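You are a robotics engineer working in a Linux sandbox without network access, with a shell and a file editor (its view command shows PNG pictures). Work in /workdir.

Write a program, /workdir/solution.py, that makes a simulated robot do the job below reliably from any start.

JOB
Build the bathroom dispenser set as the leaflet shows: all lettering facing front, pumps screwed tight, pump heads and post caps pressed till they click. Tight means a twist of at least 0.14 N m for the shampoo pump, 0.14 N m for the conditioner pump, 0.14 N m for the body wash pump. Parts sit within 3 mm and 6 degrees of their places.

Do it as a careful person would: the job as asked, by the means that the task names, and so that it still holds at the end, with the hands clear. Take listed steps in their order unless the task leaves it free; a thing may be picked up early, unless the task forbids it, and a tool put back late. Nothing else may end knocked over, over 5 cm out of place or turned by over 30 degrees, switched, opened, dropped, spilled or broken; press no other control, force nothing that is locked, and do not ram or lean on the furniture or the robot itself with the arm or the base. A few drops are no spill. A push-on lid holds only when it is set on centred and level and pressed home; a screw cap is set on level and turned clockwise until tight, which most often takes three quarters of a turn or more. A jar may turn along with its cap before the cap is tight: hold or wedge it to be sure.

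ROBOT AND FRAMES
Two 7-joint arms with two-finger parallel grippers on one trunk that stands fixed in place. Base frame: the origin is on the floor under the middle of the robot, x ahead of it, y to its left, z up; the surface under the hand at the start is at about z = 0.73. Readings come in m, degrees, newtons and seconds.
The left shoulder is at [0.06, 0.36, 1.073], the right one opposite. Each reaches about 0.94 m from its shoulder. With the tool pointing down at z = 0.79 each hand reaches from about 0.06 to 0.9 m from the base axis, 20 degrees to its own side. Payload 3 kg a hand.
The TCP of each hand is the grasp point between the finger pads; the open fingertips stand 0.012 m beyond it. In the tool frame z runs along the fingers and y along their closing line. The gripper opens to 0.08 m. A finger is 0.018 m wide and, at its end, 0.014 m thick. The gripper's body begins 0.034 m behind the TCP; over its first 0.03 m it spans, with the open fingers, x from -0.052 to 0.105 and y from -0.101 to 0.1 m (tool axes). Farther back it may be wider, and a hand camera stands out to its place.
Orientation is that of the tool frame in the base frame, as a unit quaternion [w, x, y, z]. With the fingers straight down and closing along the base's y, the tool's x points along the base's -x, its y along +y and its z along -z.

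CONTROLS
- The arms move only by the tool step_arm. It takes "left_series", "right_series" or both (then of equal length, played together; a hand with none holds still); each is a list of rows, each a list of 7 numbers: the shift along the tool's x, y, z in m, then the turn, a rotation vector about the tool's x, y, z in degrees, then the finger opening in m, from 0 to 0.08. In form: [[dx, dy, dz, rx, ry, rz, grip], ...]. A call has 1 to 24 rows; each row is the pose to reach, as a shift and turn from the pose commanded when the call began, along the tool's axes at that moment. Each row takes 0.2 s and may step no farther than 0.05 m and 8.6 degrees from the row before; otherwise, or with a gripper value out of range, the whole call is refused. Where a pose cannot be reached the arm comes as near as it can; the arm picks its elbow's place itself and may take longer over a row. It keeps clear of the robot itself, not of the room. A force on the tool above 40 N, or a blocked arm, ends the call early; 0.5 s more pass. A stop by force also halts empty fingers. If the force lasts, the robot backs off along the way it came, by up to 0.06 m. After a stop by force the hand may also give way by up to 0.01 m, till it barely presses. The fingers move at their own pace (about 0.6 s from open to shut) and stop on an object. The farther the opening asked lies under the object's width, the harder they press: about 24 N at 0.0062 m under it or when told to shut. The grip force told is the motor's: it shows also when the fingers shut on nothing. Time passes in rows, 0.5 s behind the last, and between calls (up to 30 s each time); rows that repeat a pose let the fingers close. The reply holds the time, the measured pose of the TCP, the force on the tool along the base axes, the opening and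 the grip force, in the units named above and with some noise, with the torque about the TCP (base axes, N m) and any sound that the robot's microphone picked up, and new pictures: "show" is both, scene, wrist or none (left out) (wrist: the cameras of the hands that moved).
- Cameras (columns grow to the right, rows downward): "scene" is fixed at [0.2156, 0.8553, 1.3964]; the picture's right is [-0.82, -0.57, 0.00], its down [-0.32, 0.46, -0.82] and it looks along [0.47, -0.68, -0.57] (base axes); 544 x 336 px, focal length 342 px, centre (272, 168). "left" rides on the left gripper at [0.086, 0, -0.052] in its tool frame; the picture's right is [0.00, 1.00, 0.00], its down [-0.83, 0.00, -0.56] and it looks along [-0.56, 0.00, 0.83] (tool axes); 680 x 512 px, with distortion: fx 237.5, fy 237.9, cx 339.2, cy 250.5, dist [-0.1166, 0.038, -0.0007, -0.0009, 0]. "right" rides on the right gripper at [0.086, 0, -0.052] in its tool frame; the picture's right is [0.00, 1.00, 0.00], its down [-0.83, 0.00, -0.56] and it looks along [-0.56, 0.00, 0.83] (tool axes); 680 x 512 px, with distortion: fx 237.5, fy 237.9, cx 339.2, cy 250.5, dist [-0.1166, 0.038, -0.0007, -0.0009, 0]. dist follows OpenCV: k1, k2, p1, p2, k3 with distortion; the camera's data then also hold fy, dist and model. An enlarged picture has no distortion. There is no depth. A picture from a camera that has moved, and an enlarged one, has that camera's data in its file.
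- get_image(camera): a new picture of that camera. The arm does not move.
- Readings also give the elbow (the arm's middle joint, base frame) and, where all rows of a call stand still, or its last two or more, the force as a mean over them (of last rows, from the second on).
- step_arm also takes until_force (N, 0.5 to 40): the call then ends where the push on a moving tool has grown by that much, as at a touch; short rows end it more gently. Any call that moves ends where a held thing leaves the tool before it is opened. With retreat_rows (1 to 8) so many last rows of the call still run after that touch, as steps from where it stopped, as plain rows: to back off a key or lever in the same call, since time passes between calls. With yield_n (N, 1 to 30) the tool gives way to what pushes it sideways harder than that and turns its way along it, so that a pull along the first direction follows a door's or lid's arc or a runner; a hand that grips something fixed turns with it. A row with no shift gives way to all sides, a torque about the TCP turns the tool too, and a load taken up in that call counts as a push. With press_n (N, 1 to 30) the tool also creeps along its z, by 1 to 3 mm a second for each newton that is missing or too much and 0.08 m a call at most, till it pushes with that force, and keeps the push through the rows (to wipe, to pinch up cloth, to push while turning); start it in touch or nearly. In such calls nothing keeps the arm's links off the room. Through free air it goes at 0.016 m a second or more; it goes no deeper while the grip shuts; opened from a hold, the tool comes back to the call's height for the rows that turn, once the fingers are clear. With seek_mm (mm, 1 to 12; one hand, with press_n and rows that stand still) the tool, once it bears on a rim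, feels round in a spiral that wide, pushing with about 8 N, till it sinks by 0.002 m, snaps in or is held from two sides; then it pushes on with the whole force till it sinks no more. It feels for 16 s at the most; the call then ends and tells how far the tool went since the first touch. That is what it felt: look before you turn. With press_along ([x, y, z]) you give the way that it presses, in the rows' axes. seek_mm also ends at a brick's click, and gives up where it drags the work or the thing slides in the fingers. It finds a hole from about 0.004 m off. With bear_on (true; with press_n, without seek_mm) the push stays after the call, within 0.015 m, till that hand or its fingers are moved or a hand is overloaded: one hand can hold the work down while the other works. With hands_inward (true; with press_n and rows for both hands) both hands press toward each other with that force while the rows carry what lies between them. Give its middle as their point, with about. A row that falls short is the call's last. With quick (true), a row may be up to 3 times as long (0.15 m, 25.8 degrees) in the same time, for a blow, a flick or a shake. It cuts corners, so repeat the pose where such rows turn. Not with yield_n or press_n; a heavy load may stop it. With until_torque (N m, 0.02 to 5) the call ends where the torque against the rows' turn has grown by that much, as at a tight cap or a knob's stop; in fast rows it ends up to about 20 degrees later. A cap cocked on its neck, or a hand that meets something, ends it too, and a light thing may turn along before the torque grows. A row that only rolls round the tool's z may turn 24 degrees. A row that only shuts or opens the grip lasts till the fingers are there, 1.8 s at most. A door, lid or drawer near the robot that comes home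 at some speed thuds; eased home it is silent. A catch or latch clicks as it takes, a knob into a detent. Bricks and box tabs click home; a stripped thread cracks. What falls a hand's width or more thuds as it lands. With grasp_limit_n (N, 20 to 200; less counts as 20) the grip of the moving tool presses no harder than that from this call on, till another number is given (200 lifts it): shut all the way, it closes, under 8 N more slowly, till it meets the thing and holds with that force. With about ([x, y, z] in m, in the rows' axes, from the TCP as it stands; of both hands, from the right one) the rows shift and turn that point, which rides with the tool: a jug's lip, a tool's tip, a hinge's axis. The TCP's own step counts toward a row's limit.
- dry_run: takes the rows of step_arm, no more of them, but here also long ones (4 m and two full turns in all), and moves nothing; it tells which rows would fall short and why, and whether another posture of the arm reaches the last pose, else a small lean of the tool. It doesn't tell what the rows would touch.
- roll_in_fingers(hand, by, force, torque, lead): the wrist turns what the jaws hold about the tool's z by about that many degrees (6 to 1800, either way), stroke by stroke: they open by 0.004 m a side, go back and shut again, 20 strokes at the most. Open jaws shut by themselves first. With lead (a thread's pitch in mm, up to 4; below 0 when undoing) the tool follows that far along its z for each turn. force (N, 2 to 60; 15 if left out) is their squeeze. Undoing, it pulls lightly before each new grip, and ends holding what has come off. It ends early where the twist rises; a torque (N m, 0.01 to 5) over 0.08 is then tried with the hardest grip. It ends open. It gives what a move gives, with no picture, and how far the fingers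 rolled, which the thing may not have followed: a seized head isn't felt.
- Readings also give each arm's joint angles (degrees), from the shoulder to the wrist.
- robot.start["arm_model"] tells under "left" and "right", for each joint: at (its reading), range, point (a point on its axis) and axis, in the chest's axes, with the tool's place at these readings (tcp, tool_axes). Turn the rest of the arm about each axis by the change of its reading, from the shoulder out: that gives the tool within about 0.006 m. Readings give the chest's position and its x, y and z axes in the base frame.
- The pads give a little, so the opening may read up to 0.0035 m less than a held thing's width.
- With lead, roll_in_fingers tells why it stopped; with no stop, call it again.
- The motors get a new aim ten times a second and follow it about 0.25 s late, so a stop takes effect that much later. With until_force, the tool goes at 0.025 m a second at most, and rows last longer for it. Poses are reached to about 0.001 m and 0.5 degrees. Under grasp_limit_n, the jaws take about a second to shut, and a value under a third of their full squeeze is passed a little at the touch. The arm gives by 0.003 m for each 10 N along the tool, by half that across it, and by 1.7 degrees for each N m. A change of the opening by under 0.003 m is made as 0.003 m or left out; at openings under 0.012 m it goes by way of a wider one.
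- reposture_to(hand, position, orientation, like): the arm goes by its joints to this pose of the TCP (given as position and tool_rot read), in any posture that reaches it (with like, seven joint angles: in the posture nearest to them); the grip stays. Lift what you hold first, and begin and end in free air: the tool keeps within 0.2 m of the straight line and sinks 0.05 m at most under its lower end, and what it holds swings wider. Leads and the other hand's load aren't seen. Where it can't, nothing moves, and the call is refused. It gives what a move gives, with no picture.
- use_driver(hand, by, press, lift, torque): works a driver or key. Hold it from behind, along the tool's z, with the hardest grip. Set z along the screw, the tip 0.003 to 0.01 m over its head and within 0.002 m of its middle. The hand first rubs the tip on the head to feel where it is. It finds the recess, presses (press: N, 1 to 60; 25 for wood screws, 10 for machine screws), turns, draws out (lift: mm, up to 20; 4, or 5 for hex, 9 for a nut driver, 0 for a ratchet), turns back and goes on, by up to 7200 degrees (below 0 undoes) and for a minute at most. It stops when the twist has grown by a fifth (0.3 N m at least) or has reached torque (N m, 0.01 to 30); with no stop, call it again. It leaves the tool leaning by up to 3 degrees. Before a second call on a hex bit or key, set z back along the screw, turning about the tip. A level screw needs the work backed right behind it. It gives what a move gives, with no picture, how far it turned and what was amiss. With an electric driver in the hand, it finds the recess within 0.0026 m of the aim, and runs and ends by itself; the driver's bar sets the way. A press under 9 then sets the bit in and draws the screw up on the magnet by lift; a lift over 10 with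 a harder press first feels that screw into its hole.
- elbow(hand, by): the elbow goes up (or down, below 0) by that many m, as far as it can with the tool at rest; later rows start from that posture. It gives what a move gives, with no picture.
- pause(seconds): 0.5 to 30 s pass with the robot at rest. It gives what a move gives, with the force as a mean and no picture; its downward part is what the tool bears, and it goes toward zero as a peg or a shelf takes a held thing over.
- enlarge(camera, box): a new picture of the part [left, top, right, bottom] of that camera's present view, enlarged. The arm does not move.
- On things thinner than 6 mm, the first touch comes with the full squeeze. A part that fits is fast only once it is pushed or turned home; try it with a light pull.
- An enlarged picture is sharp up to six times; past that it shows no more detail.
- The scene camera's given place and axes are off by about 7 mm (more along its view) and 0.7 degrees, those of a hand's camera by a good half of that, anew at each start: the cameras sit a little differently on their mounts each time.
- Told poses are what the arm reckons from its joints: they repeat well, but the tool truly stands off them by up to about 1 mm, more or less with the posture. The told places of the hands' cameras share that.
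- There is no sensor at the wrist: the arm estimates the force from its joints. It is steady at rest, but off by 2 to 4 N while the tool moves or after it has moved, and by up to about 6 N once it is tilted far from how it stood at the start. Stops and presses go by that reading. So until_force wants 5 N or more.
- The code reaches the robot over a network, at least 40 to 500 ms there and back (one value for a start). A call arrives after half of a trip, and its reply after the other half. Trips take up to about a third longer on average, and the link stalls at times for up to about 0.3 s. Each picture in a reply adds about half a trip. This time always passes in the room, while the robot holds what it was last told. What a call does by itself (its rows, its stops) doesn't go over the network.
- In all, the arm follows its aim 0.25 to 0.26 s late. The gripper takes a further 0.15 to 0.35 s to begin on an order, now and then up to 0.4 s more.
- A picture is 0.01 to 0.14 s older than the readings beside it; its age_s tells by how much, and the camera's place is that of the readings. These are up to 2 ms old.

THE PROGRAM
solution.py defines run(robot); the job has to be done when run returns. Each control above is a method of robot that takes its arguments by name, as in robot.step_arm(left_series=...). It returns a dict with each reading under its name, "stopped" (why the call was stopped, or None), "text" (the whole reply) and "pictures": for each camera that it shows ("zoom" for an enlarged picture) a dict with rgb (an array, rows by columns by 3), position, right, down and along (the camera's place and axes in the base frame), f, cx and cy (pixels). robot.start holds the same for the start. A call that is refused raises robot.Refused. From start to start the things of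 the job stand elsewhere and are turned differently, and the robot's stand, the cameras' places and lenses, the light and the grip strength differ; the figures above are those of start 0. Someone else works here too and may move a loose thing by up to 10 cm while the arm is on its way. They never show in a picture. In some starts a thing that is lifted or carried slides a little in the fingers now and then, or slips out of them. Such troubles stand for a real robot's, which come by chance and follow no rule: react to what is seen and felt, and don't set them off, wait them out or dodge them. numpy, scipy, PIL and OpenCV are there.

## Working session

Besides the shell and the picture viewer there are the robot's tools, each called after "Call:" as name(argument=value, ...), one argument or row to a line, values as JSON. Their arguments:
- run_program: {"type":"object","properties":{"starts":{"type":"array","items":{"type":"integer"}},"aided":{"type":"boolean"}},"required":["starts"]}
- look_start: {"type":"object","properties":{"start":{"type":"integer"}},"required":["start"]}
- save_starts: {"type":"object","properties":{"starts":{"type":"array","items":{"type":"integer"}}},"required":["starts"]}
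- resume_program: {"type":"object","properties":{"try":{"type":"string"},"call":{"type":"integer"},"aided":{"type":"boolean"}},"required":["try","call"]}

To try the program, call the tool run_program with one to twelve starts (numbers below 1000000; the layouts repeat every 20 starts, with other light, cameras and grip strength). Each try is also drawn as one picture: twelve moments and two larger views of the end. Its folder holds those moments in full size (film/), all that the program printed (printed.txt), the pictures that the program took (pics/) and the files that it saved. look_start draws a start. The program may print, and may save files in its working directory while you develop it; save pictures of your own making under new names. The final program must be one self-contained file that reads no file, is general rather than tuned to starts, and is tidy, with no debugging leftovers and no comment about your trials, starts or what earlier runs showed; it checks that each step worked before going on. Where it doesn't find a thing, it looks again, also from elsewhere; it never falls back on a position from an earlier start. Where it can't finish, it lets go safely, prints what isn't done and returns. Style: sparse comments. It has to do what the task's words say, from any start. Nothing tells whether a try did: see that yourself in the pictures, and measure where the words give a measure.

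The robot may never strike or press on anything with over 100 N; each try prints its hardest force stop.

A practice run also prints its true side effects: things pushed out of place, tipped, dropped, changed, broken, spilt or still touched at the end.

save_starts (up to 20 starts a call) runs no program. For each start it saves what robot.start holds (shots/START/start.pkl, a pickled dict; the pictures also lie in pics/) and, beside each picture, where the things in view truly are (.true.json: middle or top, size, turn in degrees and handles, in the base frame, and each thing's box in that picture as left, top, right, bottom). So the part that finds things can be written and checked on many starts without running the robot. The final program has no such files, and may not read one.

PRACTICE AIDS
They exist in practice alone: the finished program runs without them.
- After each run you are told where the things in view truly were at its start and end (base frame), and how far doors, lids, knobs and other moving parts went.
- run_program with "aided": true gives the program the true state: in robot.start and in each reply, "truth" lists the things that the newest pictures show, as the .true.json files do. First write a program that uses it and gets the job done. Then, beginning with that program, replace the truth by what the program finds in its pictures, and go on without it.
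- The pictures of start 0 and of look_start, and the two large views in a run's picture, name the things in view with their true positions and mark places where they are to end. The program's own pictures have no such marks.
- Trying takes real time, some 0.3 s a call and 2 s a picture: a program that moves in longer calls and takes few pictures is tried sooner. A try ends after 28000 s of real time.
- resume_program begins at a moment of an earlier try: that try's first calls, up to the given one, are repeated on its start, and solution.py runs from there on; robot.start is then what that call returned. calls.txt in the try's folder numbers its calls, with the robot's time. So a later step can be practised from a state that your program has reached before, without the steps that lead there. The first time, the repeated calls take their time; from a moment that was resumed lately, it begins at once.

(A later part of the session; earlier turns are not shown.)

```bash
cd /workdir/dev; cat p3_arm.py p8_main.py; cat ed.py; cat x10.py
```

```text
# ---------------------------------------------------------------- the arms

HOVER, UPPER_ARM, FOREARM = 55 * MM, 0.3266, 0.3928
ELBOW_OUT = (-90, 50, 100, 158, -100, 50, 90)


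def finger_edges(opening):
    """Edges of the two fingers as the hand camera sees them, in the tool frame."""
    shape = Shape(0.7)
    for a, b in (((7.40, 2.5, 10.67), (7.40, 7.0, 10.67)), ((-9.00, 1.5, -5.40), (-9.00, 6.0, -5.40)),
                 ((9.12, 9.36, -4.8), (8.89, 9.45, 7.7)), ((7.0, 7.92, -6.25), (-7.0, 7.93, -6.24)),
                 ((8.93, 14.38, -3.8), (8.73, 14.42, 7.2)), ((9.09, 16.34, -7.34), (9.89, 21.63, -16.41)),
                 ((-9.16, 8.99, -7.58), (-9.83, 14.08, -16.54))):
        for side in (-1, 1):
            shape.line(*[(x, side * (opening * 500 + y), z) for x, y, z in (a, b)], EX, EX)
    return shape


@functools.lru_cache(maxsize=None)
def hand_screen(opening):
    """The parts of the hand that hide things from its own camera."""
    shape, half = Shape(100).box(0, 0, -100, -33, 46, 206), opening * 500
    for side in (-1, 1):
        shape.box(0, side * (half + 7.5), -7, 12.5, 20, 16).box(0, side * (half + 15), -20, -6, 22, 18)
        shape.box(0, side * (half + 21), -35, -19, 23, 16)
    return shape


def skin(x0, x1, y0, y1, z0, z1, step, radius=0.0):
    """Balls on the faces of a box (mm in, m out)."""
    axes = [np.linspace(a, b, int(np.ceil(abs(b - a) / step)) + 1) for a, b in ((x0, x1), (y0, y1), (z0, z1))]
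    grid = np.stack(np.meshgrid(*axes, radius, indexing='ij'), -1)[:, :, :, 0]
    shell = np.ones(grid.shape[:3], bool)
    shell[1:-1, 1:-1, 1:-1] = False
    return grid[shell] * MM


@functools.lru_cache(maxsize=None)
def hand_skin(opening):
    """Balls on the hand's surface, in the tool frame."""
    half = opening * 500
    parts = [skin(-21, 21, -101, 101, -100, -35.5, 8, 3), skin(-28, 28, -100, 100, -140, -100, 14, 5),
             skin(-51, -28, -16, 16, -85, -47, 8, 3), skin(71, 104, -15, 15, -67, -35, 7, 3),
             skin(22, 70, -6, 6, -100, -55, 12, 3)]
    turn = np.linspace(0, 2 * np.pi, 24, endpoint=False)
    for z, radius in ((-100, 42), (-115, 42), (-130, 42), (-150, 44), (-180, 50), (-220, 55), (-270, 55)):
        parts.append(np.array([(radius * np.cos(a), radius * np.sin(a), z, 8) for a in turn]) * MM)
    for side in (-1, 1):
        for y0, y1, z0, z1 in ((0, 14.5, -6, 11.5), (8, 22, -18, -12), (14, 28, -34, -26)):
            parts.append(skin(-9, 9, side * (half + y0), side * (half + y1), z0, z1, 5))
    return np.concatenate(parts)


def loaded_hand(opening, shape, held):
    return np.concatenate([hand_skin(round(opening, 3)), np.c_[apply(held, shape.balls[:, :3]), shape.balls[:, 3]]])


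def closing_yaw(T):
    return np.degrees(np.arctan2(-T[0, 1], T[1, 1]))


class Arm:
    """One arm. aim is the pose last commanded, pose the one last measured."""

    def __init__(self, robot, side):
        self.robot, self.side, self.sign = robot, side, 1 if side == 'left' else -1
        start, self.sounds = robot.start, ''
        self.note(start)
        self.aim, self.samples = self.pose, 3
        self.opening, self.fingers, self.calibrated = round(self.width, 3), None, False
        self.load = self.held = self.span = self.source = None
        self.elbow_out = False
        self.home = mm(430, self.sign * 540, 1090) @ DOWN
        self.shoulder = np.array(start['chest position']) + start['arm_model'][side]['point'][0]
        pic = start['pictures'][side]
        self.lens = Lens(inv(self.pose) @ frame(pic['position'], camera_axes(pic)))
        self.matrix = np.array([[pic['f'], 0, pic['cx']], [0, pic.get('fy', pic['f']), pic['cy']], [0, 0, 1]])
        self.dist = np.array(pic.get('dist', np.zeros(5)), float)
        self.size = np.array(pic['rgb'].shape[1::-1])

    def note(self, reply):
        def read(name):
            return np.array(reply[f'{self.side}_{name}'], float)

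        self.pose = frame(read('position'), Rotation.from_quat(np.roll(read('tool_rot'), -1)).as_matrix())
        self.force, self.torque, self.joints = read('wrist_force'), read('torque'), read('joint angles')
        self.width, self.squeeze = float(read('gripper_width')), float(read('gripper_force'))
        self.sounds += reply.get('heard', '')
        return reply

    def resync(self):
        self.aim, self.samples = self.pose, 0

    # ---- reach

    def bearing(self, T):
        d = T[:3, 3] - 0.2 * T[:3, 2] - self.shoulder
        return np.degrees(np.arctan2(d[1], d[0]))

    def roll(self, T):
        """How far the last joint stands from the middle of its range at this pose."""
        return wrap(closing_yaw(T) - self.bearing(T) + 45 * self.sign)

    def wrist(self, T):
        """Where the wrist is from the shoulder: along the tool and across it."""
        d = T[:3, 3] - 0.207 * T[:3, 2] - self.shoulder
        along = d @ T[:3, 2]
        return along, np.linalg.norm(d - along * T[:3, 2]) - 0.088

    def stretch(self, T):
        return np.hypot(*self.wrist(T))

    def cramped(self, T):
        """Whether the sixth joint would be at its end unless the elbow swings out."""
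        along, across = self.wrist(T)
        stretch = np.hypot(along, across)
        at_wrist = np.arccos(np.clip((FOREARM ** 2 + stretch ** 2 - UPPER_ARM ** 2) / (2 * FOREARM * stretch), -1, 1))
        return np.degrees(np.arctan2(across, along) - at_wrist) < -13

    def slack(self, T):
        """Room left before a limit of the arm, or before the other one; below zero the pose is out of reach."""
        stretch, side, roll = self.stretch(T), self.sign * (T[1, 3] - 0.1 * T[1, 2]), abs(self.roll(T))
        slack, lean = min((0.706 - stretch) / 0.04, (stretch - 0.2) / 0.05, (side + 0.27) / 0.08), 180 - tilt_of(T)
        if lean > 44 or lean > 37 and self.cramped(T):
            outward, across, _ = T[:3, 2] @ rot(EZ * np.radians(self.bearing(T)))
            slack, roll = min(slack, (60 - lean) / 6, (0.1 - outward) / 0.2), roll + 80 * abs(across)
        return min(slack, (156 - roll) / 20)

    def within_reach(self, T, least=0.25):
        """T, shifted toward the shoulder or away from it as far as needed."""
        inward = unit((self.shoulder - T[:3, 3]) * (1, 1, 0))
        for _ in range(30):
            stretch = self.stretch(T)
            if least < stretch < 0.7:
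                break
            T = frame((0.01 if stretch > 0.5 else -0.01) * inward) @ T
        return T

    def hover(self, T):
        """Where the hand stands before it goes to T, and after it leaves."""
        return self.within_reach(T @ frame(-HOVER * EZ))

    def balls(self):
        return loaded_hand(self.width, self.load.shape, self.held) if self.load else hand_skin(round(self.width, 3))

    # ---- motion

    def line(self, start, goal, step=0.045, eased=True):
        """Poses from start to goal, turning the way that the last joint allows."""
        yaws = [self.roll(T) + self.bearing(T) - 45 * self.sign for T in (start, goal)]
        leans = [rot(-EZ * np.radians(yaw)) @ T[:3, :3] for yaw, T in zip(yaws, (start, goal))]
        swing = rotvec(leans[0].T @ leans[1])
        shift = goal[:3, 3] - start[:3, 3]
        size = max(np.linalg.norm(shift) / step, (abs(yaws[1] - yaws[0]) + np.degrees(np.linalg.norm(swing))) / 8.2)
        eased = eased and size > 0.6
        count = max(1, int(np.ceil(size * (1.5 if eased else 1))))
        s = np.arange(1, count + 1) / count
        return [frame(start[:3, 3] + k * shift,
                      rot(EZ * np.radians(yaws[0] + k * (yaws[1] - yaws[0]))) @ leans[0] @ rot(k * swing))
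                for k in (s * s * (3 - 2 * s) if eased else s)]

    def rows(self, poses):
        back = inv(self.aim)
        return [[round(float(v), 5) for v in (*D[:3, 3], *np.degrees(rotvec(D[:3, :3])), self.opening)]
                for D in (back @ T for T in poses)]

    def check_load(self):
        if self.load and (self.width < max(self.span - 6 * MM, 0.6 * self.span) or self.squeeze < 4):
            part, self.load = self.load, None
            part.lose(apply(self.pose @ self.held, part.shape.bounds[0]))
            raise Trouble(f'the {part.name} slipped out of the fingers')

    def play(self, poses, **options):
        """Runs through the poses. Returns why it stopped, or None."""
        for first in range(0, len(poses), 21):
            chunk = poses[first:first + 21]
            reply = self.note(self.robot.step_arm(**{self.side + '_series': self.rows(chunk)}, **options))
            stopped, self.aim = reply['stopped'], chunk[-1]
            off, turn = apart(self.pose, self.aim)
            short = any('out of reach' in key for key in reply) or off > 0.025 or turn > 10
            if stopped or short:
                self.resync()
            self.check_load()
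            if stopped:
                return stopped
            if short and (off > 0.005 or turn > 2):
                raise Trouble(f'the {self.side} arm fell short by {off / MM:.0f} mm and {turn:.0f} degrees')
        return None

    def path(self, goals, step, eased=True):
        poses = [self.aim]
        for goal in goals:
            if max(np.array(apart(poses[-1], goal)) / (1e-4, 0.02)) > 1:
                poses += self.line(poses[-1], goal, step, eased)
        return poses[1:] + [poses[-1]] * 3

    def go(self, *goals, step=0.045):
        """Moves through free air by straight lines and comes to rest."""
        stopped = self.play(self.path(goals, step))
        if stopped:
            raise Trouble(f'the {self.side} arm was stopped: {stopped}')
        if abs(self.force[2]) < 8:
            self.samples = min(self.samples + 1, 6)
            D = inv(self.aim) @ self.pose
            self.aim = nudged(self.aim, np.concatenate([D[:3, 3], rotvec(D[:3, :3])]) / self.samples)

    def feel(self, *goals, step=0.005, force=8):
        """Moves slowly. Returns whether a touch has stopped it."""
        stopped = self.play(self.path(goals, step, eased=False), until_force=force)
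        note('felt', None, None, f'{apart(self.pose, goals[-1])[0] / MM:.1f} left', np.round(self.force, 1))
        return bool(stopped)

    def grip(self, opening):
        self.opening = float(np.clip(opening, 0, 0.08))
        self.play([self.aim] * 4)
        self.span = self.width

    def reposture(self, T, like=None):
        """Goes through free air to T, in the posture nearest to these joint angles or in the usual one, if it can."""
        x, y, z, w = Rotation.from_matrix(T[:3, :3]).as_quat()
        usual = -self.sign * self.bearing(T), 5, 0, 125, 0, 55, self.sign * self.roll(T) - 45
        with contextlib.suppress(self.robot.Refused):
            self.note(self.robot.reposture_to(hand=self.side, position=T[:3, 3].tolist(),
                                              orientation=[float(v) for v in (w, x, y, z)],
                                              like=[float(v) for v in like or usual]))
            self.aim, self.samples, self.elbow_out = T if apart(self.pose, T)[0] < 0.005 else self.pose, 2, bool(like)
        self.check_load()

    def swung(self, most):
        """Whether the elbow has swung aside by more than this angle, or the wrist has turned over."""
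        return self.elbow_out or abs(self.joints[2]) > most or abs(self.joints[[0, 4]]).max() > 95

    def unwind(self):
        if self.swung(25):
            self.reposture(self.aim)

    def parked(self):
        return apart(self.aim, self.home)[0] < 0.01

    # ---- seeing

    def look(self, points=None, box=None):
        """An enlarged picture of the box, or of the part of the view that holds the points."""
        if box is None:
            Q = apply(inv(nudged(self.pose @ self.lens.mount, self.lens.error)), points)
            Q = np.c_[np.clip(Q[:, :2] / np.maximum(Q[:, 2:], 0.01), -1.7, 1.7), np.ones(len(Q))]
            uv = cv2.projectPoints(Q, ZERO, ZERO, self.matrix, self.dist)[0].reshape(-1, 2)
            low, high = np.clip(uv.min(0), 0, self.size), np.clip(uv.max(0), 0, self.size)
            half = self.size / 2 * np.clip(((high - low + 8) / self.size).max(), 1 / 6, 1)
            middle = np.clip((low + high) / 2, half, self.size - half)
            box = [*(middle - half), *(middle + half)]
        reply = self.robot.enlarge(camera=self.side, box=[int(round(v)) for v in box])
        return View(reply['pictures']['zoom'], self.lens, self.pose[:3, 3], self.width)

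    def sight_fingers(self):
        """Ties the camera's place to the fingers that it sees."""
        view = self.look(box=[170, 290, 510, 440])
        shape, view.opening = finger_edges(view.opening), None
        T = search(shape, [view.tool @ mm(z=z) for z in np.arange(-15, 15.1, 1.5)], [view], 14, 0.8)[0][1]
        T, _ = fit(shape, T, [view], (1, 1, 1, 0, 0, 0), (1, 0.7, 0.5, 0.4))
        self.lens.error[:3] -= view.told[:3, :3].T @ (T[:3, 3] - view.tool[:3, 3])
        self.fingers = Sight(shape, view.tool, [view], (3e-4, 3e-4, 0, 0, 0, 0))

    def facing(self, point, distance, yaw, pitch=0.0, off=15.0):
        """Tool pose that has the point at this distance from the camera, off degrees above its axis."""
        T = mm(yaw=yaw, pitch=pitch) @ DOWN
        camera = T @ self.lens.mount
        ray = camera[:3, :3] @ (0, -np.sin(np.radians(off)), np.cos(np.radians(off)))
        return frame(point - distance * ray - camera[:3, 3]) @ T

    def eye(self, T):
        return (T @ self.lens.mount)[:3, 3]

    def would_see(self, T, point):
        x, y, z = apply(inv(T @ self.lens.mount), point)
        return abs(x) < 0.9 * z and -0.8 * z < y < 0.2 * z


def run(robot):
    job = Job(robot)
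    try:
        job.build()
    except Exception as error:
        print(f'Giving up: {error}.')
    job.finish()
    left = [part.name for part in job.parts if not part.done]
    print(f'Not done: {", ".join(left)}.' if left else 'Done: the set is built.')
def sub(f,a,b,n=1):
    s=open(f).read(); assert s.count(a)>=1,(f,a); open(f,'w').write(s.replace(a,b,n))
def between(f,a,b,new):
    s=open(f).read(); i=s.index(a); j=s.index(b,i) if b else len(s); open(f,'w').write(s[:i]+new+s[j:])
def rest(J):
    for part in J.parts:
        if not part.done: J.persist(J.install,part)
    for plate in J.plates[::2]:
        plate.unchecked=True; J.persist(J.install,plate)
def run(robot):
    robot=Spy(robot)
    J=robot.job=load_state(robot,RESUME) if RESUME else Job(robot)
    try: rest(J) if RESUME else J.build()
    except (Trouble,robot.Refused) as t: print('GAVE UP',t); save_state(J,'gave up')
    J.finish()
    print('NOT PLACED',[p.name for p in J.parts if not p.done])
```

```bash
cd /workdir/dev; cat p4_scene.py; grep -n 'aside' p*.py
```

```text
# ---------------------------------------------------------------- the things of the job

# A tint against the table's: log red/green, log blue/green, their tolerance, least and most log brightness,
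# and the share of it that is left where the gloss washes it out.
Colour = collections.namedtuple('Colour', 'red blue tolerance low high pale', defaults=[1.0])
TABLE, WOOD = Colour(0, 0, 0.05, -0.8, 0.5), Colour(0.36, -0.45, 0.14, -1.5, 1)
DARK, LIGHT = Colour(0.125, -0.07, 0.06, -4, -0.25), Colour(0.135, -0.1, 0.075, -0.5, 2)
GOLD, SILVER = Colour(0.27, -0.65, 0.3, -2, 2), Colour(0.125, -0.07, 0.08, -0.1, 2)
BROWN, GREEN = Colour(0.62, -0.45, 0.24, -4, -0.3, 0.3), Colour(-0.14, -0.38, 0.13, -2, 0.3, 0.4)
GLARE = np.array([0.125, -0.07, 0.7])


@dataclasses.dataclass(eq=False)
class Grasp:
    dislike: float
    pose: np.ndarray
    width: float


def top_grasps(width, z, yaws=(0,), pitches=(0,), y=0.0, ahead=0.0, dislike=0.0, liked=0):
    """Tool poses in a part's frame; ahead is away from the camera's side, and a pitch above zero raises the camera."""
    return [Grasp(dislike + abs(pitch - liked) / 40, mm(0, y, z, yaw) @ mm(ahead, pitch=pitch) @ DOWN, width * MM)
            for pitch in pitches for yaw in yaws]


def flank_grasps(width, heights, pitches, out, dislike, yaws=(0, 90, 180, 270), y=0.0):
    """Grasps from the sides, this far out from the part's axis, with the camera to either end."""
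    return [grasp for z in heights for way in (1, -1)
            for grasp in top_grasps(width, z, yaws, way * np.array(pitches), y, way * out, dislike, way * pitches[0])]


def end_grasps(tips, dislike=0.0):
    """Grasps of a plate by its ends, from the front or else the rear, with the fingertips at this height on it."""
    return [Grasp(dislike + abs(pitch + 26) / 15 + (yaw < 0), mm(0, 0, tips, yaw, pitch) @ mm(z=12) @ DOWN, 50 * MM)
            for yaw in (90, -90) for pitch in (-26, -23, -30, -20, -34)]


def rescue_grasps(width, radius, heights, yaws=(0,), y=0.0, pitches=(43, 70, 90, 110, 133, 137)):
    """Grasps of a part that lies with its axis at radius over the table, the fingers just clear of that.
    Those that lean most and hold it near an end can give it a quarter turn."""
    found = []
    for pitch, z in itertools.product(pitches, heights):
        reach = 12 * abs(np.sin(np.radians(pitch))) + 9 * abs(np.cos(np.radians(pitch)))
        liked = np.interp(pitch, (43, 137), (max(heights), min(heights)))
        found += flank_grasps(width, [z], [pitch], max(0, reach + 0.6 - radius), abs(z - liked) / 40, yaws, y)
    return found


def crosswise(found, z):
    """The grasps, turned so that the fingers close along the part's axis, about the point at z on it."""
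    return [Grasp(grasp.dislike + 0.2, mm(z=z, pitch=90) @ grasp.pose, grasp.width) for grasp in found]


# A way to lie: length, width and heights of a level area of the thing's colour,
# the poses that it may have from under the middle of that area, and the doubt that it lies so.
Lie = collections.namedtuple('Lie', 'patch poses doubt', defaults=([np.eye(4)], 0.0))


def lying(height, z, pitch=90.0, roll=0.0):
    """Pose of a leaning part whose axis, at z on it, is this high over the origin."""
    return mm(z=height, pitch=pitch) @ mm(z=-z, yaw=roll)


def tumbled(pitches, gaps, rolls=(0,)):
    """Poses of a bottle that leans by these angles, its lowest edge by these gaps over the table."""
    return [lying(gap + 5.5 + 18.5 * np.sin(np.radians(pitch)) + 42.5 * abs(np.cos(np.radians(pitch))), 48, pitch, roll)
            for pitch in pitches for gap in gaps for roll in rolls]


def propped(heights, pitches):
    """Poses of a plate that leans by these angles, its middle at these heights."""
    return [mm(yaw=90) @ lying(height, 14, pitch, -90) for height in heights for pitch in pitches]


class Thing:
    """Lengths are in millimetres, angles in degrees; a symmetry of 0 means round."""
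    lies = []       # the ways it may lie on the table
    falls = []      # more of them, after a try at it has failed
    rests = []      # the postures that it keeps on the bare table
    rescues = []    # its grasps when it has fallen over
    outline = 360   # symmetry of its outline
    symmetry = 360  # symmetry that its place allows
    draw = 10.0     # lift that takes it clear of where it is kept
    low = False     # whether it is carried just over the table
    depth = 0.0     # how far it goes into its place
    rim = None      # the last part of that way, which is a close fit, if not all of it
    snug = 0.0      # this near to where it rests it is past the rim
    proud = 0.0     # how far over its place it rests till it is pressed or screwed
    drop = 0.0      # how far over its place it is let go
    aside = 0.0     # how far it is held aside so as not to hide the stand
    face = None     # its lettering: half width, y, lowest and highest z
    tops = None     # points whose colour tells it, or what it keeps, from its rack
    slots = ()      # where it keeps parts

    def __init__(self, name, colour, goal=None, host=None, rack=None):
        self.name, self.colour, self.goal, self.host, self.rack = name, colour, goal, host, rack
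        self.pose = self.berth = self.lost_at = None
        self.fronts, self.tries, self.misses = [frame()], collections.Counter(), 0
        self.seated = self.unchecked = self.done = False

    def lose(self, point):
        """Forgets where it is; it went astray near the point, unless it was astray already."""
        self.pose, self.rack, self.misses = None, None, 0
        self.seated = self.unchecked = self.done = False
        if self.lost_at is None:
            self.lost_at = point[:2].copy()

    def loose(self):
        return bool(self.lies or self.falls) and not self.rack and not self.seated

    def likenesses(self):
        """The turns that change nothing but where its lettering is."""
        return twins(frame(), self.outline)

    def solid(self):
        return self.shape, self.pose

    def is_at(self, T):
        return self.pose is not None and any(
            apart(self.pose, P)[0] < 5 * MM and apart(self.pose, P)[1] < 12 for P in twins(T, self.outline))


class Stand(Thing):
    shape, lies, draw, low = STAND, [Lie((240, 100, 5))], 15.0, True
    grasps = (top_grasps(57.6, 32, (0, 180), (15, 22), y=16.3)
              + top_grasps(57.6, 32, (0, 180), y=16.3, ahead=24, dislike=1.0)
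              + top_grasps(57.6, 32, (0, 180), y=16.3, ahead=38, dislike=1.5))


class Bottle(Thing):
    shape, outline, face = BOTTLE, 90, (10, -24, 46, 78)
    draw, low, depth, snug, aside = 24.0, True, 23.0, 11.0, 70.0
    lies = [Lie((46, 46, 70, 17)), Lie((92, 44, 44), tumbled((66, 78, 90, 102), (0, 11)), 0.2),
            Lie((92, 44, 70), tumbled((54, 66, 78, 90, 102), (0, 20, 35)), 0.25),
            Lie((46, 46, 70), tumbled((0, 14, 28, 42), (0, 14, 30), (0, 45)), 0.3)]
    rests = [frame(), *tumbled([90], [0], (0, 90, 180, 270))]
    grasps = (top_grasps(23.1, 110, (0, 180)) + top_grasps(23.1, 110, (90, 270, 45, 135, 225, 315), dislike=0.1)
              + top_grasps(23.1, 112, range(0, 360, 30), (-15, 15, -30, 30))
              + flank_grasps(48, (74,), (45, 35, 55), 10, 1.4) + flank_grasps(48, (50, 74, 22), (90, 72, 108), 10, 0.0)
              + flank_grasps(23.1, (110,), (90, 72, 108, 55, 125), 2, 0.3)
              + flank_grasps(48, (50, 80, 16), (90, 72, 108, 55, 125), 20, 0.5))


class Bar(Thing):
    shape, outline, symmetry, depth, snug, drop, aside = BAR, 180, 180, 25.5, 12.0, 4.0, 110.0
    lies = [Lie((240, 40, 17), [mm(z=12)]), Lie((240, 40, 5), doubt=0.05)]
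    grasps = top_grasps(40, 7) + top_grasps(40, 9, pitches=(-15, 15)) + top_grasps(40, 13.3, dislike=0.5)


class Cap(Thing):
    shape, lies, outline, symmetry, depth, snug, proud = CAP, [Lie((16, 16, 5))], 0, 0, 11.5, 5.0, 1.5
    grasps = top_grasps(18, 16) + top_grasps(18, 17, (0, 10), (-10, 10, -20, 20, -30, 35), dislike=0.3)
    rests = [frame(), lying(9, 9), lying(10, 9, 180)]
    rescues = (rescue_grasps(18, 9, (3.5, 9, 16)) + crosswise(rescue_grasps(19, 9, [0], (90, 270)), 9.5)
               + top_grasps(18, 4, pitches=(180, 155, 205), dislike=0.5, liked=180))
    falls = [Lie((16, 16, 5), [T], 0.03) for T in rests[1:]]


class Pump(Thing):
    shape, outline, symmetry, draw, depth, rim, snug, proud = PUMP, 0, 0, 100.0, 97.0, 13.0, 3.5, 6.0
    grasps = top_grasps(31, 15)
    rests = [lying(15.7, 8), lying(16.9, 8, 81.1)]
    rescues = (rescue_grasps(31, 15.7, [12]) + rescue_grasps(5.4, 9, (-45, -20), pitches=(47, 65, 85, 105, 125))
               + crosswise(flank_grasps(16, [0], (90, 70, 50), 18, 0.2, (90, 270)), 8))
    falls = [Lie((22, 22, 16), [T]) for T in rests]


class Head(Thing):
    shape, lies, depth, snug, proud = HEAD, [Lie((22, 22, 17))], 10.5, 2.0, 6.5
    grasps = (top_grasps(24, 17, (90,)) + top_grasps(24, 17, (62, 118, 270, 242, 298), dislike=0.15)
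              + top_grasps(47.8, 17, (0, 180), (0, -20, 20), y=-11.9, dislike=0.5)
              + top_grasps(24, 18, (90, 270, 62, 118, 242, 298), (-10, 10, -20, 20, -30, 35), dislike=0.3))
    rests = [frame(), lying(12, 14, 90, 13), lying(12, 14, 90, 167), lying(6.4, 14, 180)]
    rescues = (rescue_grasps(47.8, 8.8, (5, 12, 17.6), (13, -13, 167, -167), -11.9)
               + top_grasps(24, 4, (90, 270, 62, 118, 242, 298), (180, 155, 205), dislike=0.5, liked=180))
    falls = [Lie((18, 18, 10), [T], 0.03) for T in rests[1:]]


class Plate(Thing):
    shape, outline, draw, low, depth, snug, face = PLATE, 180, 25.0, True, 7.3, 3.6, (18, -2, 13, 25)
    tops = np.array([(x, 0, 27.5) for x in range(-20, 21, 2)]) * MM
    grasps = end_grasps(15) + end_grasps(21, 0.6)
    rests = propped([14], [0]) + propped([2], [90, -90]) + propped([14], [180])
    rescues = (rescue_grasps(50, 2, (2.4, 14, 25.6), (90, 270), pitches=(43, 70, 90, 110, 133, 137, 160))
               + crosswise(rescue_grasps(28, 2, (-18, 0, 18), (90, 270)), 14))
    lies = [Lie((46, 6, 14))]
    falls = [Lie((48, 26, 4), rests[1:2]), Lie((46, 8, 28), propped((19, 25, 31), (-24, -12, 0, 12, 24)), 0.15),
             Lie((46, 20, 16), propped((8, 14, 20), (45, 68, 90)), 0.2)]

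    def likenesses(self):
        return twins(frame(), 180) + ([] if self.rack else twins(lying(14, 14, 180), 180))


class MiddlePlate(Plate):
    """The fingers do not fit between its neighbours, so it is held by its very top and let go early."""
    grasps, drop = end_grasps(24.4), 4.3


class PumpRack(Thing):
    shape, lies, outline = PUMP_RACK, [Lie((190, 44, 5, 96))], 180
    slots = [mm(58.3 * k, 0, 100) for k in (-1, 0, 1)]
    tops = np.array([(11 * np.cos(a), 11 * np.sin(a), 16) for a in np.arange(0, 6.2, 0.2)]) * MM


class PlateRack(Thing):
    shape, lies, outline = PLATE_RACK, [Lie((230, 34, 5))], 180
    slots, tops = [mm(82 * k, 0, 4) for k in (-1, 0, 1)], Plate.tops


class BarRest(Thing):
    shape = BAR_REST


def turns(period, step):
    return np.arange(0, period, step) if period else [0]


def twins(T, symmetry):
    """The poses that are the same as T to a thing of this symmetry."""
    return [T @ mm(yaw=a) for a in range(0, 360, symmetry or 20)]


# ---------------------------------------------------------------- finding them

def tint(rgb):
    log = np.log(rgb + 6.0)
    return np.stack([log[..., 0] - log[..., 1], log[..., 2] - log[..., 1], log.mean(-1)], -1)


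def relative_tint(view, rgb):
    return np.where(rgb.min(-1, keepdims=True) > 242, GLARE, tint(rgb) - view.lens.table)


def tints(view, P):
    return relative_tint(view, sample(view.tone, view.project(P)))


def is_colour(t, colour):
    seen, full = t[..., :2] - GLARE[:2], colour[:2] - GLARE[:2]
    share = np.clip(seen @ full / (full @ full + 1e-9), colour.pale, 1)
    near = np.linalg.norm(seen - share[..., None] * full, axis=-1) < share * colour.tolerance
    return near & (t[..., 2] > colour.low) & (t[..., 2] < colour.high)


def colour_fill(colour, points, views):
    """A function that tells how well the colour fills the points at a pose, for each of some shifts."""
    masks = [np.float32(is_colour(relative_tint(view, view.tone), colour)) for view in views]

    def belief(T, shifts=ZERO[None]):
        P = apply(T, points) + shifts[:, None]
        filled = [sample(mask, view.project(P)).mean(1) for mask, view in zip(masks, views)]
        return np.minimum(1, np.mean(filled, 0) / 0.55)

    return belief


def table_tint(views, level):
    """The tint of the table, the bluest large surface ahead of the robot."""
    P = np.array([(x, y, level) for x in np.arange(0.45, 0.85, 0.01) for y in np.arange(-0.4, 0.4, 0.01)])
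    t = np.concatenate([tint(sample(v.tone, v.project(P[v.shows(P)]))) for v in views])
    blue = t[:, 1] - t[:, 0]
    return np.median(t[np.abs(blue - np.percentile(blue, 85)) < 0.05], 0)


def nearest(views, point, count=3):
    showing = [view for view in views if view.shows(point[None], 25)[0]]
    return sorted(showing, key=lambda view: np.linalg.norm(view.eye() - point))[:count]


def face_points(face, T):
    half, y, low, high = face
    return apply(T, np.array([[(x, y, z) for x in np.arange(-half, half + 1)] for z in np.arange(low, high + 1)]) * MM)


def hidden(P, eye, others):
    """Which of the points lie behind one of the solids."""
    return np.any([np.zeros(len(P))] + [shape.hides(apply(inv(O), P), apply(inv(O), eye)) for shape, O in others], 0)


def faces(eye, face, T, others):
    """How squarely the face shows from eye; 0 where it is hidden."""
    P = face_points(face, T)[::4, ::4].reshape(-1, 3)
    return 0.0 if hidden(P, eye, others).any() else max(0.0, unit(eye - P.mean(0)) @ -T[:3, 1])


def lettering(view, face, T):
    """Contrast of fine detail on the face."""
    tone = np.log(sample(view.tone, view.project(face_points(face, T))).mean(-1) + 14)
    return (ndimage.gaussian_filter(tone, 0.8) - ndimage.gaussian_filter(tone, 2.5))[3:-3, 3:-3].std()


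def overhang(view, place):
    """How far (mm) the top of the plate at this place stands to the rear, at the end where that is most.
    None if nothing there stands out from the dark stand."""
    ys, found = np.arange(-9, 11, 0.1), []
    for end in (-1, 1):
        P = np.array([[(end * x, y, 28) for x in range(13, 22)] for y in ys]) * MM
        t = tint(sample(view.tone, view.project(apply(place, P))).mean(1))
        t -= np.median(t[-15:], 0)
        contrast = np.linalg.norm(np.c_[t[:, :2], np.maximum(t[:, 2], 0) / 2], axis=1)
        level = np.percentile(contrast, 85)
        if level < 0.25:
            return None
        found.append(ys[contrast > 0.6 * level].max() - 2)
    return max(found, key=abs)


class Plan:
    """The table from above, cell by cell, as the survey pictures show it."""
    CELL, CORNER, SIZE = 3 * MM, np.array([0.22, -0.75]), (300, 510)

    def __init__(self, views, level):
        self.views, self.level, self._layers, self.known = views, level, {}, []
        self.cells = np.stack(np.meshgrid(*map(np.arange, self.SIZE), indexing='ij'), -1) * self.CELL + self.CORNER
        self.covered = collections.defaultdict(lambda: [np.zeros(v.size[::-1], np.uint8) for v in views])
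        self.open = np.ones(self.SIZE, bool)

    def inside(self, T, length, width):
        Q = (self.cells - T[:2, 3]) @ rot(EZ * np.radians(yaw_of(T)))[:2, :2]
        return (np.abs(Q) < np.array([length, width]) * MM / 2).all(-1)

    def explain(self, shape, T, colour):
        """Leaves the pixels of a known thing of this colour out of later searches."""
        self.known.append((shape, T))
        for view, *masks in zip(self.views, self.covered[None], self.covered[colour]):
            for hull in shape.hulls:
                P = apply(T, hull + 2.5 * MM * np.sign(hull - hull.mean(0)))
                for mask in masks if apply(inv(view.pose()), P)[:, 2].min() > 0.02 else ():
                    cv2.fillConvexPoly(mask, cv2.convexHull(np.int32(view.project(P).round())), 1)

    def share(self, height, colour, other=False, beside=None):
        """For each cell, the share of the views that show the colour (or any other) at this height over it.
        The known things are left out, or only those of the colour beside."""
        if height not in self._layers:
            P = np.c_[self.cells.reshape(-1, 2), np.full(np.prod(self.SIZE), self.level + height * MM)]
            seen = [(v, np.int32(np.nonzero(v.shows(P, hand=False))[0])) for v in self.views]
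            self._layers[height] = [(i, np.int16(v.project(P[i]).round()), np.float32(tints(v, P[i]))) for v, i in seen]
        votes, count = np.zeros((2, np.prod(self.SIZE)), np.float32)
        for (i, uv, t), mask in zip(self._layers[height], self.covered[beside]):
            free = 1 - mask[uv[:, 1], uv[:, 0]]
            votes[i] += free * (is_colour(t, colour) != other)
            count[i] += free
        return (votes / np.maximum(count, 1.2)).reshape(self.SIZE)

    def peaks(self, image, template, radius, yaws, keep):
        """Where template(x, y) fits the image best: (score, x, y, yaw)."""
        ticks = np.arange(-int(radius * MM / self.CELL), int(radius * MM / self.CELL) + 1) * self.CELL / MM
        u, v = np.meshgrid(ticks, ticks, indexing='ij')
        scores = []
        for a in np.radians(yaws):
            kernel = np.float32(template(u * np.cos(a) + v * np.sin(a), v * np.cos(a) - u * np.sin(a)))
            scores.append(cv2.filter2D(np.float32(image), -1, kernel / kernel[kernel > 0].sum()))
        best, turn = np.max(scores, 0), np.argmax(scores, 0)
        found = []
        while len(found) < keep and best.max() > 0.25:
            i = np.unravel_index(best.argmax(), best.shape)
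            found.append((best[i], *(self.cells[i] / MM), yaws[turn[i]]))
            best[np.linalg.norm(self.cells - self.cells[i], axis=-1) < 1.5 * radius * MM] = 0
        return found

    def find_table(self):
        """The middle of the table's top and its size."""
        blobs, _ = ndimage.label(ndimage.binary_opening(self.share(0, TABLE) > 0.2, iterations=3))
        top = self.cells[blobs == 1 + np.bincount(blobs.ravel())[1:].argmax()]
        middle, size, angle = cv2.minAreaRect((top / MM).astype(np.float32))
        size = size if abs(wrap(angle, 180)) < 45 else size[::-1]
        return mm(*middle, self.level / MM, wrap(angle, 90)), np.array(size)

    def find_leaflet(self):
        """The foot of the leaflet, by the piece of the table that it covers, or None."""
        def template(x, y):
            inner, outer = (abs(x) < 210) & (y > 0) & (y < 130), (abs(x) < 235) & (y > -25) & (y < 130)
            return inner - 1.5 * (outer & ~inner)

        covered = (self.share(0, TABLE) <= 0.2) & self.open
        for score, x, y, yaw in self.peaks(covered, template, 270, np.arange(-110, -69), 1):
            if score > 0.6:
                return mm(x, y, self.level / MM, yaw)
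        return None

    def settle(self, thing, poses, span, points, fallen=False):
        """The best fit near the poses, level unless the thing has fallen, and how much of it shows there:
        of its outline, and of its colour at the points, if any."""
        shape = thing.shape
        views = nearest(self.views, apply(poses[0], shape.bounds[0]), 3 + fallen)
        if not views:
            return None, -1.0
        belief = None if points is None else colour_fill(thing.colour, points, views)
        if fallen:
            fits = [fit(shape, T, views, (1, 1, 0.01, 0.3, 0.3, 1), (7, 5, 4, 3, 3, 2, 1.5), self.known)
                    for _, T in search(shape, poses, views[:3], 2 * span, 4, self.known, 6, belief)]
        else:
            T = search(shape, poses, views, span, 2, self.known, 1, belief)[0][1]
            fits = [fit(shape, T, views, reach=(3, 2, 1.5), others=self.known)]
        return max(((T, share * (belief(T)[0] if belief else 1)) for T, share in fits), key=lambda pair: pair[1])

    def guesses(self, thing, lie):
        """Where the thing's colour suggests that it lies so: pairs of a score and the poses to try there."""
        length, width, *heights = lie.patch
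        long, fallen = length > width, len(lie.poses) > 1
        beside = thing.colour if fallen else None
        image = self.open * self.share(heights[0], thing.colour, False, beside)
        for height in heights:
            image *= self.share(height, TABLE, True, beside) ** 2
        if thing.lost_at is not None:
            image *= np.interp(np.linalg.norm(self.cells - thing.lost_at, axis=-1), (0.1, 0.25), (1.0, 0.55))

        def template(x, y):
            return (np.maximum(abs(x / length), abs(y / width)) if long else np.hypot(x, y) / length) < 0.5

        period = 360 if fallen or tilt_of(lie.poses[0]) > 5 else thing.outline
        swings = np.arange(-3, 4) * (2 if length > 100 else 5)
        for score, x, y, yaw in self.peaks(image, template, 0.6 * length, turns(180 * long, 4), 3 if fallen else 7):
            along = [yaw + a + d for a in turns(period, 180) for d in swings]
            yaws = along if long else turns(period, 20 if fallen else 9)
            yield score, [mm(x, y, self.level / MM, a) @ P for a in yaws for P in lie.poses]

    def find(self, thing, haunts=()):
        """The thing's pose by its colour and outline, on the table or at one of its haunts, or None."""
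        best = (1.0, None)
        for P in haunts:
            T, share = self.settle(thing, [P], 4, thing.tops)
            note('cand', thing, T, 0.5, share, -1.0)
            best = max(best, (2 * share, T), key=lambda pair: pair[0])
        points = thing.shape.core if thing.tries else None
        for lie in thing.lies + thing.falls * bool(thing.tries or not thing.lies):
            for score, poses in self.guesses(thing, lie):
                if score - lie.doubt + 0.9 > best[0]:
                    T, share = self.settle(thing, poses, 6 + lie.patch[0] / 16, points, len(lie.poses) > 1)
                    note('cand', thing, T, score, share, lie.doubt)
                    best = max(best, (score + share - lie.doubt, T), key=lambda pair: pair[0])
        return best[1]

    def find_in(self, rack):
        """Poses and tints of what stands in a rack's slots, fronts taken to face the robot."""
        T = min(twins(rack.pose, 180), key=lambda T: -T[0, 1])
        poses = [T @ slot for slot in rack.slots]
        seen = [[tints(view, apply(P, rack.tops)) for view in nearest(self.views, P[:3, 3])] for P in poses]
        return [(P, np.median(np.concatenate(t), 0)) for P, t in zip(poses, seen)]
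p3_arm.py:232:        """Whether the elbow has swung aside by more than this angle, or the wrist has turned over."""
p4_scene.py:92:    aside = 0.0     # how far it is held aside so as not to hide the stand
p4_scene.py:134:    draw, low, depth, snug, aside = 24.0, True, 23.0, 11.0, 70.0
p4_scene.py:147:    shape, outline, symmetry, depth, snug, drop, aside = BAR, 180, 180, 25.5, 12.0, 4.0, 110.0
p5_bench.py:116:        """Brings an elbow that has swung aside back; leaves a cramped place away from the shoulder first."""
p6_plan.py:61:        """The loose parts that may be set aside for the sake of this one."""
p6_plan.py:66:        """The small parts to be set aside so that the hand gets at this one."""
p6_plan.py:155:        """The bottles to be set aside so that the stand can be turned, and the stand's spot."""
p6_plan.py:159:        aside = []
p6_plan.py:165:            if without[0] + 1.5 * (count - len(aside)) < cost:
p6_plan.py:166:                (cost, spot), aside = without, near[:count]
p6_plan.py:169:        return aside, spot
p7_job.py:124:        aside, spot = self.bottles_in_the_way()
p7_job.py:125:        for bottle in aside:
p7_job.py:168:        beside = [arm.within_reach(frame(self.stand.pose[:3, :3] @ (0, way * part.aside * MM, up)) @ over)
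p7_job.py:170:        free = [T for T in beside if part.aside and self.is_free(arm, T, 0.012)]
```

```bash
cd /workdir; cat dev/t87.py; f=$(ls -d runs/050*91*); grep -n -i 'lock bar\|Trouble' $f/log.txt | head -40; grep -n 'sight stand' $f/log.txt | head -30
```

```text
import glob,re,numpy as np,collections
R=re.compile(r'#(\d+) v(\d+) t\d+ c\d+ sight stand \((\S+) (\S+) (\S+) y(\S+) t\S+\) (\S+)\s+\| err (\S+) (\S+) (\S+) y(\S+)')
rows=[]
for f in sorted(glob.glob('/workdir/runs/0[45]*/log.txt')):
    part=None;prev=None;hold=None
    for l in open(f):
        m=re.match(r'== state \d+ before (.*)',l)
        if m: part=m.group(1)
        m=re.search(r'sight (.*?) \((\S+) (\S+) (\S+) y.* hold',l)
        if m: hold=np.array([float(m.group(k)) for k in(2,3,4)])
        m=R.search(l)
        if m:
            g=[float(x) for x in m.groups()]; a=np.radians(g[5]); side=(hold[:2]-g[2:4])@[-np.sin(a),np.cos(a)] if hold is not None else 0
            r=dict(run=f.split('/')[-2],part=part,call=g[0],v=g[1],share=g[6],e=np.hypot(g[7],g[8]),ez=g[9],yaw=g[10],side=side,p=np.array(g[2:5]))
            if prev and prev['v']==r['v']-1 and prev['call']==r['call']-1: prev['second']=r
            else: rows.append(r); prev=r
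print(len(rows))
for r in rows:
    s=r.get('second')
    if s and s['share']>r['share']+.03 and np.linalg.norm(s['p']-r['p'])>1: print(r['run'],r['part'],int(r['call']),f"side {r['side']:.0f} first {r['share']:.2f} e{r['e']:.1f} z{r['ez']} second {s['share']:.2f} e{s['e']:.1f} z{s['ez']}")
D=collections.defaultdict(list)
for r in rows:
    k=r['part'].split()[-1] if r['part'] else None
    if k in('bar','bottle'): k+=' front' if r['side']<0 else ' rear'
    s=r.get('second'); q=s if s and s['share']>r['share']+.03 else r
    D[k].append((q['share'],q['e'],abs(q['ez']),abs(q['yaw'])))
for k,v in D.items():
    v=np.array(v); print(k,len(v),'share',np.percentile(v[:,0],(0,5,50)).round(2),'err',np.percentile(v[:,1],(50,90,99,100)).round(1),'z',np.percentile(v[:,2],(50,90,100)).round(1),'yaw',np.percentile(v[:,3],(50,90,100)).round(1))
20:  #43 v18 t90 c21 cand lock bar (663.2 290.4 742.3 y90.0 t0.0) 0.777 0.961 0.000 
21:  #43 v18 t90 c22 found lock bar (663.2 290.4 742.3 y90.0 t0.0)  | err 0.2 0.4 0.3 y0.0 truetilt 0
118:== state 145 before lock bar
119:  #145 v35 t338 c52 pick lock bar (663.2 290.4 742.3 y-90.0 t0.0) left 0.046 (0.0 0.0 7.0 y180.0 t180.0) -38 
121:  #148 v36 t348 c52 sight lock bar (663.2 290.3 742.0 y-89.9 t0.0) 0.766  | err 0.2 0.3 0.0 y0.1 truetilt 0
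125:  #153 v37 t360 c55 sight lock bar (686.6 -0.4 876.9 y-90.0 t0.2) 0.754 hold (0.0 0.9 -0.2 y-0.1 t0.2)  | err 0.6 -0.4 -0.1 y-0.0 truetilt 0
166:  #198 v40 t443 c56 sight lock bar (577.4 -0.5 843.2 y-90.1 t0.0) 0.520 placed (-0.5 -1.5 3.5 y-0.3 t0.0) 0.31 0.52 0.32  | err 1.4 -0.5 4.2 y-0.1 truetilt 0
167:Trouble: the lock bar does not sit in its place.
181:== state 222 before lock bar
182:  #222 v50 t487 c68 pick lock bar (574.5 0.4 843.2 y89.6 t0.0) right 0.102 (0.0 0.0 7.0 y180.0 t180.0) 10 
184:  #227 v51 t510 c69 sight lock bar (574.2 -7.7 843.1 y90.0 t0.0) 0.465  | err -1.8 -7.7 4.1 y-0.0 truetilt 0
185:  #228 v52 t510 c70 sight lock bar (574.2 -7.1 843.1 y90.0 t0.0) 0.484  | err -1.8 -7.1 4.1 y-0.0 truetilt 0
189:  #233 v53 t521 c72 sight lock bar (466.3 -0.1 872.3 y90.1 t0.1) 0.475 hold (0.0 -0.2 -4.6 y0.1 t0.1)  | err -0.7 -7.1 -0.7 y0.1 truetilt 0
228:  #274 v55 t604 c75 sight lock bar (685.5 -0.0 877.2 y90.0 t0.0) 0.474 hold (0.0 -0.0 0.3 y0.0 t0.0)  | err -0.5 -7.0 -0.8 y0.0 truetilt 0
268:  #316 v58 t688 c79 sight lock bar (684.7 0.6 876.7 y90.0 t0.1) 0.493 hold (0.0 -0.0 0.3 y-0.2 t0.1)  | err -0.3 -7.4 -0.3 y0.0 truetilt 0
306:Trouble: the lock bar did not go in.
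310:  #363 v61 t788 c83 sight lock bar (574.4 -7.6 873.5 y89.8 t0.3) 0.496 hold (0.0 0.2 -0.2 y-0.0 t0.2)  | err -0.6 -7.7 -1.5 y-0.2 truetilt 0
313:Trouble: something is in the way of the lock bar.
315:  #370 v62 t808 c86 sight lock bar (574.2 -8.3 872.2 y90.0 t0.1) 0.494 hold (-0.0 -0.1 0.3 y-0.0 t0.0)  | err -0.8 -7.3 -0.8 y0.0 truetilt 0
333:== state 401 before lock bar
334:  #401 v72 t867 c97 pick lock bar (575.6 -7.8 843.1 y90.1 t0.0) right 0.411 (0.0 0.0 9.0 y180.0 t165.0) 7 
335:  #405 v73 t887 c98 sight lock bar (575.9 -6.4 843.2 y90.1 t0.0) 0.405  | err 0.9 -5.4 4.2 y0.1 truetilt 0
336:  #406 v74 t887 c98 sight lock bar (575.9 -6.5 843.2 y90.1 t0.0) 0.467  | err 0.9 -5.5 4.2 y0.1 truetilt 0
340:  #411 v75 t898 c101 sight lock bar (465.2 -0.1 872.1 y90.2 t0.0) 0.540 hold (0.0 0.6 -4.8 y0.1 t0.0)  | err -0.8 -6.1 -0.9 y0.2 truetilt 0
379:  #452 v77 t980 c104 sight lock bar (686.3 0.5 875.8 y90.1 t0.0) 0.557 hold (-0.0 -0.0 -0.3 y-0.1 t0.0)  | err -0.7 -5.5 -1.2 y0.1 truetilt 0
419:  #494 v80 t1064 c107 sight lock bar (684.7 -0.2 875.7 y90.1 t0.4) 0.550 hold (-0.1 -0.0 0.1 y-0.0 t0.3)  | err -0.3 -6.2 -1.3 y0.1 truetilt 0
456:Trouble: the lock bar did not go in.
460:  #540 v82 t1159 c110 sight lock bar (575.1 -6.6 874.1 y90.1 t0.3) 0.525 hold (0.0 0.0 0.4 y-0.0 t0.0)  | err -0.9 -5.6 -0.9 y0.1 truetilt 0
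476:== state 570 before lock bar
477:  #570 v92 t1212 c121 pick lock bar (577.9 -6.0 843.2 y-90.0 t0.0) left 0.415 (0.0 0.0 9.0 y180.0 t165.0) -6 
478:  #573 v93 t1228 c121 sight lock bar (577.3 -2.9 843.2 y-89.9 t0.0) 0.487  | err 1.3 -2.9 4.2 y0.1 truetilt 0
479:  #574 v94 t1228 c121 sight lock bar (575.4 -3.0 843.2 y-90.0 t0.0) 0.468  | err -0.6 -3.0 4.2 y0.0 truetilt 0
484:  #580 v95 t1241 c124 sight lock bar (686.0 0.9 870.6 y-89.8 t0.0) 0.609 hold (-0.0 -0.7 -5.4 y0.0 t0.0)  | err -0.0 -3.1 -1.4 y0.2 truetilt 0
527:  #627 v97 t1330 c124 sight lock bar (575.8 0.3 839.1 y-90.0 t0.0) 0.844 placed (-0.1 1.5 1.3 y0.0 t0.0) 0.73 0.84 0.38  | err -0.2 -0.7 0.1 y0.0 truetilt 0
534:Trouble: the left post cap is not where it was.
756:Trouble: the left arm fell short by 35 mm and 1 degrees.
779:Trouble: the left arm fell short by 14 mm and 1 degrees.
781:Trouble: the left arm fell short by 272 mm and 4 degrees.
43:  #47 v19 t127 c32 sight stand (692.9 20.9 730.4 y-57.2 t0.0) 0.890  | err -0.1 -0.1 -0.1 y-0.2 truetilt 0
47:  #56 v20 t145 c32 sight stand (559.3 0.1 730.3 y-89.8 t0.0) 0.906  | err -0.7 0.1 -0.2 y0.2 truetilt 0
58:  #73 v24 t196 c40 sight stand (559.6 -0.6 730.6 y-89.7 t0.0) 0.801  | err -0.4 -0.6 0.1 y0.3 truetilt 0
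79:  #99 v28 t247 c45 sight stand (559.7 -0.4 730.9 y-89.9 t0.0) 0.744  | err -0.3 -0.4 0.4 y0.1 truetilt 0
103:  #128 v33 t308 c50 sight stand (559.8 -0.1 731.0 y-89.9 t0.0) 0.664  | err -0.2 -0.1 0.5 y0.1 truetilt 0
104:  #129 v34 t308 c51 sight stand (559.9 -0.0 731.0 y-89.9 t0.0) 0.651  | err -0.1 -0.0 0.5 y0.1 truetilt 0
126:  #154 v38 t360 c55 sight stand (559.3 -0.6 731.1 y-90.1 t0.0) 0.713  | err -0.7 -0.6 0.6 y-0.1 truetilt 0
127:  #155 v39 t360 c55 sight stand (562.9 -1.0 731.0 y-89.9 t0.0) 0.753  | err 2.9 -1.0 0.5 y0.1 truetilt 0
190:  #234 v54 t521 c73 sight stand (559.5 0.4 730.7 y-90.0 t0.0) 0.836  | err -0.5 0.4 0.2 y-0.0 truetilt 0
229:  #275 v56 t604 c75 sight stand (558.7 0.1 730.4 y-90.0 t0.0) 0.710  | err -1.3 0.1 -0.1 y-0.0 truetilt 0
230:  #276 v57 t604 c76 sight stand (558.8 0.1 730.5 y-90.0 t0.0) 0.708  | err -1.2 0.1 -0.0 y-0.0 truetilt 0
269:  #317 v59 t688 c79 sight stand (558.5 0.2 730.3 y-89.9 t0.0) 0.709  | err -1.5 0.2 -0.2 y0.1 truetilt 0
270:  #318 v60 t688 c79 sight stand (558.5 0.3 730.2 y-89.9 t0.0) 0.729  | err -1.5 0.3 -0.3 y0.1 truetilt 0
341:  #412 v76 t898 c101 sight stand (559.8 0.2 730.2 y-89.9 t0.0) 0.832  | err -0.2 0.2 -0.3 y0.1 truetilt 0
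380:  #453 v78 t980 c104 sight stand (558.8 -0.1 729.9 y-89.8 t0.0) 0.694  | err -1.2 -0.1 -0.6 y0.2 truetilt 0
381:  #454 v79 t980 c104 sight stand (558.8 -0.2 729.8 y-89.8 t0.0) 0.722  | err -1.2 -0.2 -0.7 y0.2 truetilt 0
420:  #495 v81 t1064 c107 sight stand (558.6 -0.2 729.2 y-89.7 t0.0) 0.733  | err -1.4 -0.2 -1.3 y0.3 truetilt 0
485:  #581 v96 t1241 c124 sight stand (558.3 0.2 729.1 y-90.0 t0.0) 0.864  | err -1.7 0.2 -1.4 y0.0 truetilt 0
569:  #679 v115 t1475 c160 sight stand (559.8 0.2 729.4 y-89.5 t0.0) 0.617  | err -0.2 0.2 -1.1 y0.5 truetilt 0
570:  #680 v116 t1475 c160 sight stand (559.6 0.9 729.2 y-89.8 t0.0) 0.578  | err -0.4 0.9 -1.3 y0.2 truetilt 0
590:  #705 v120 t1526 c163 sight stand (559.2 -0.2 729.6 y-89.7 t0.0) 0.470  | err -0.8 -0.2 -0.9 y0.3 truetilt 0
591:  #706 v121 t1526 c164 sight stand (558.0 -0.1 729.2 y-89.6 t0.0) 0.656  | err -2.0 -0.1 -1.3 y0.4 truetilt 0
609:  #727 v125 t1566 c166 sight stand (557.7 0.4 729.7 y-89.9 t0.0) 0.420  | err -2.3 0.4 -0.8 y0.1 truetilt 0
610:  #728 v126 t1566 c167 sight stand (559.8 0.4 729.9 y-89.9 t0.0) 0.823  | err -0.2 0.4 -0.6 y0.1 truetilt 0
635:  #771 v131 t1682 c171 sight stand (559.8 0.3 730.5 y-89.9 t0.0) 0.873  | err -0.2 0.3 -0.0 y0.1 truetilt 0
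661:  #816 v136 t1802 c175 sight stand (559.7 0.5 730.5 y-89.8 t0.0) 0.852  | err -0.3 0.5 0.0 y0.2 truetilt 0
688:  #862 v141 t1929 c182 sight stand (558.9 0.6 730.4 y-89.9 t0.0) 0.673  | err -1.1 0.6 -0.1 y0.1 truetilt 0
689:  #863 v142 t1929 c182 sight stand (558.9 0.6 730.3 y-89.9 t0.0) 0.646  | err -1.1 0.6 -0.2 y0.1 truetilt 0
708:  #885 v147 t1973 c186 sight stand (559.7 0.2 730.5 y-90.0 t0.0) 0.826  | err -0.3 0.2 0.0 y-0.0 truetilt 0
728:  #908 v153 t2016 c190 sight stand (559.5 0.5 730.7 y-89.9 t0.0) 0.858  | err -0.5 0.5 0.2 y0.1 truetilt 0
```

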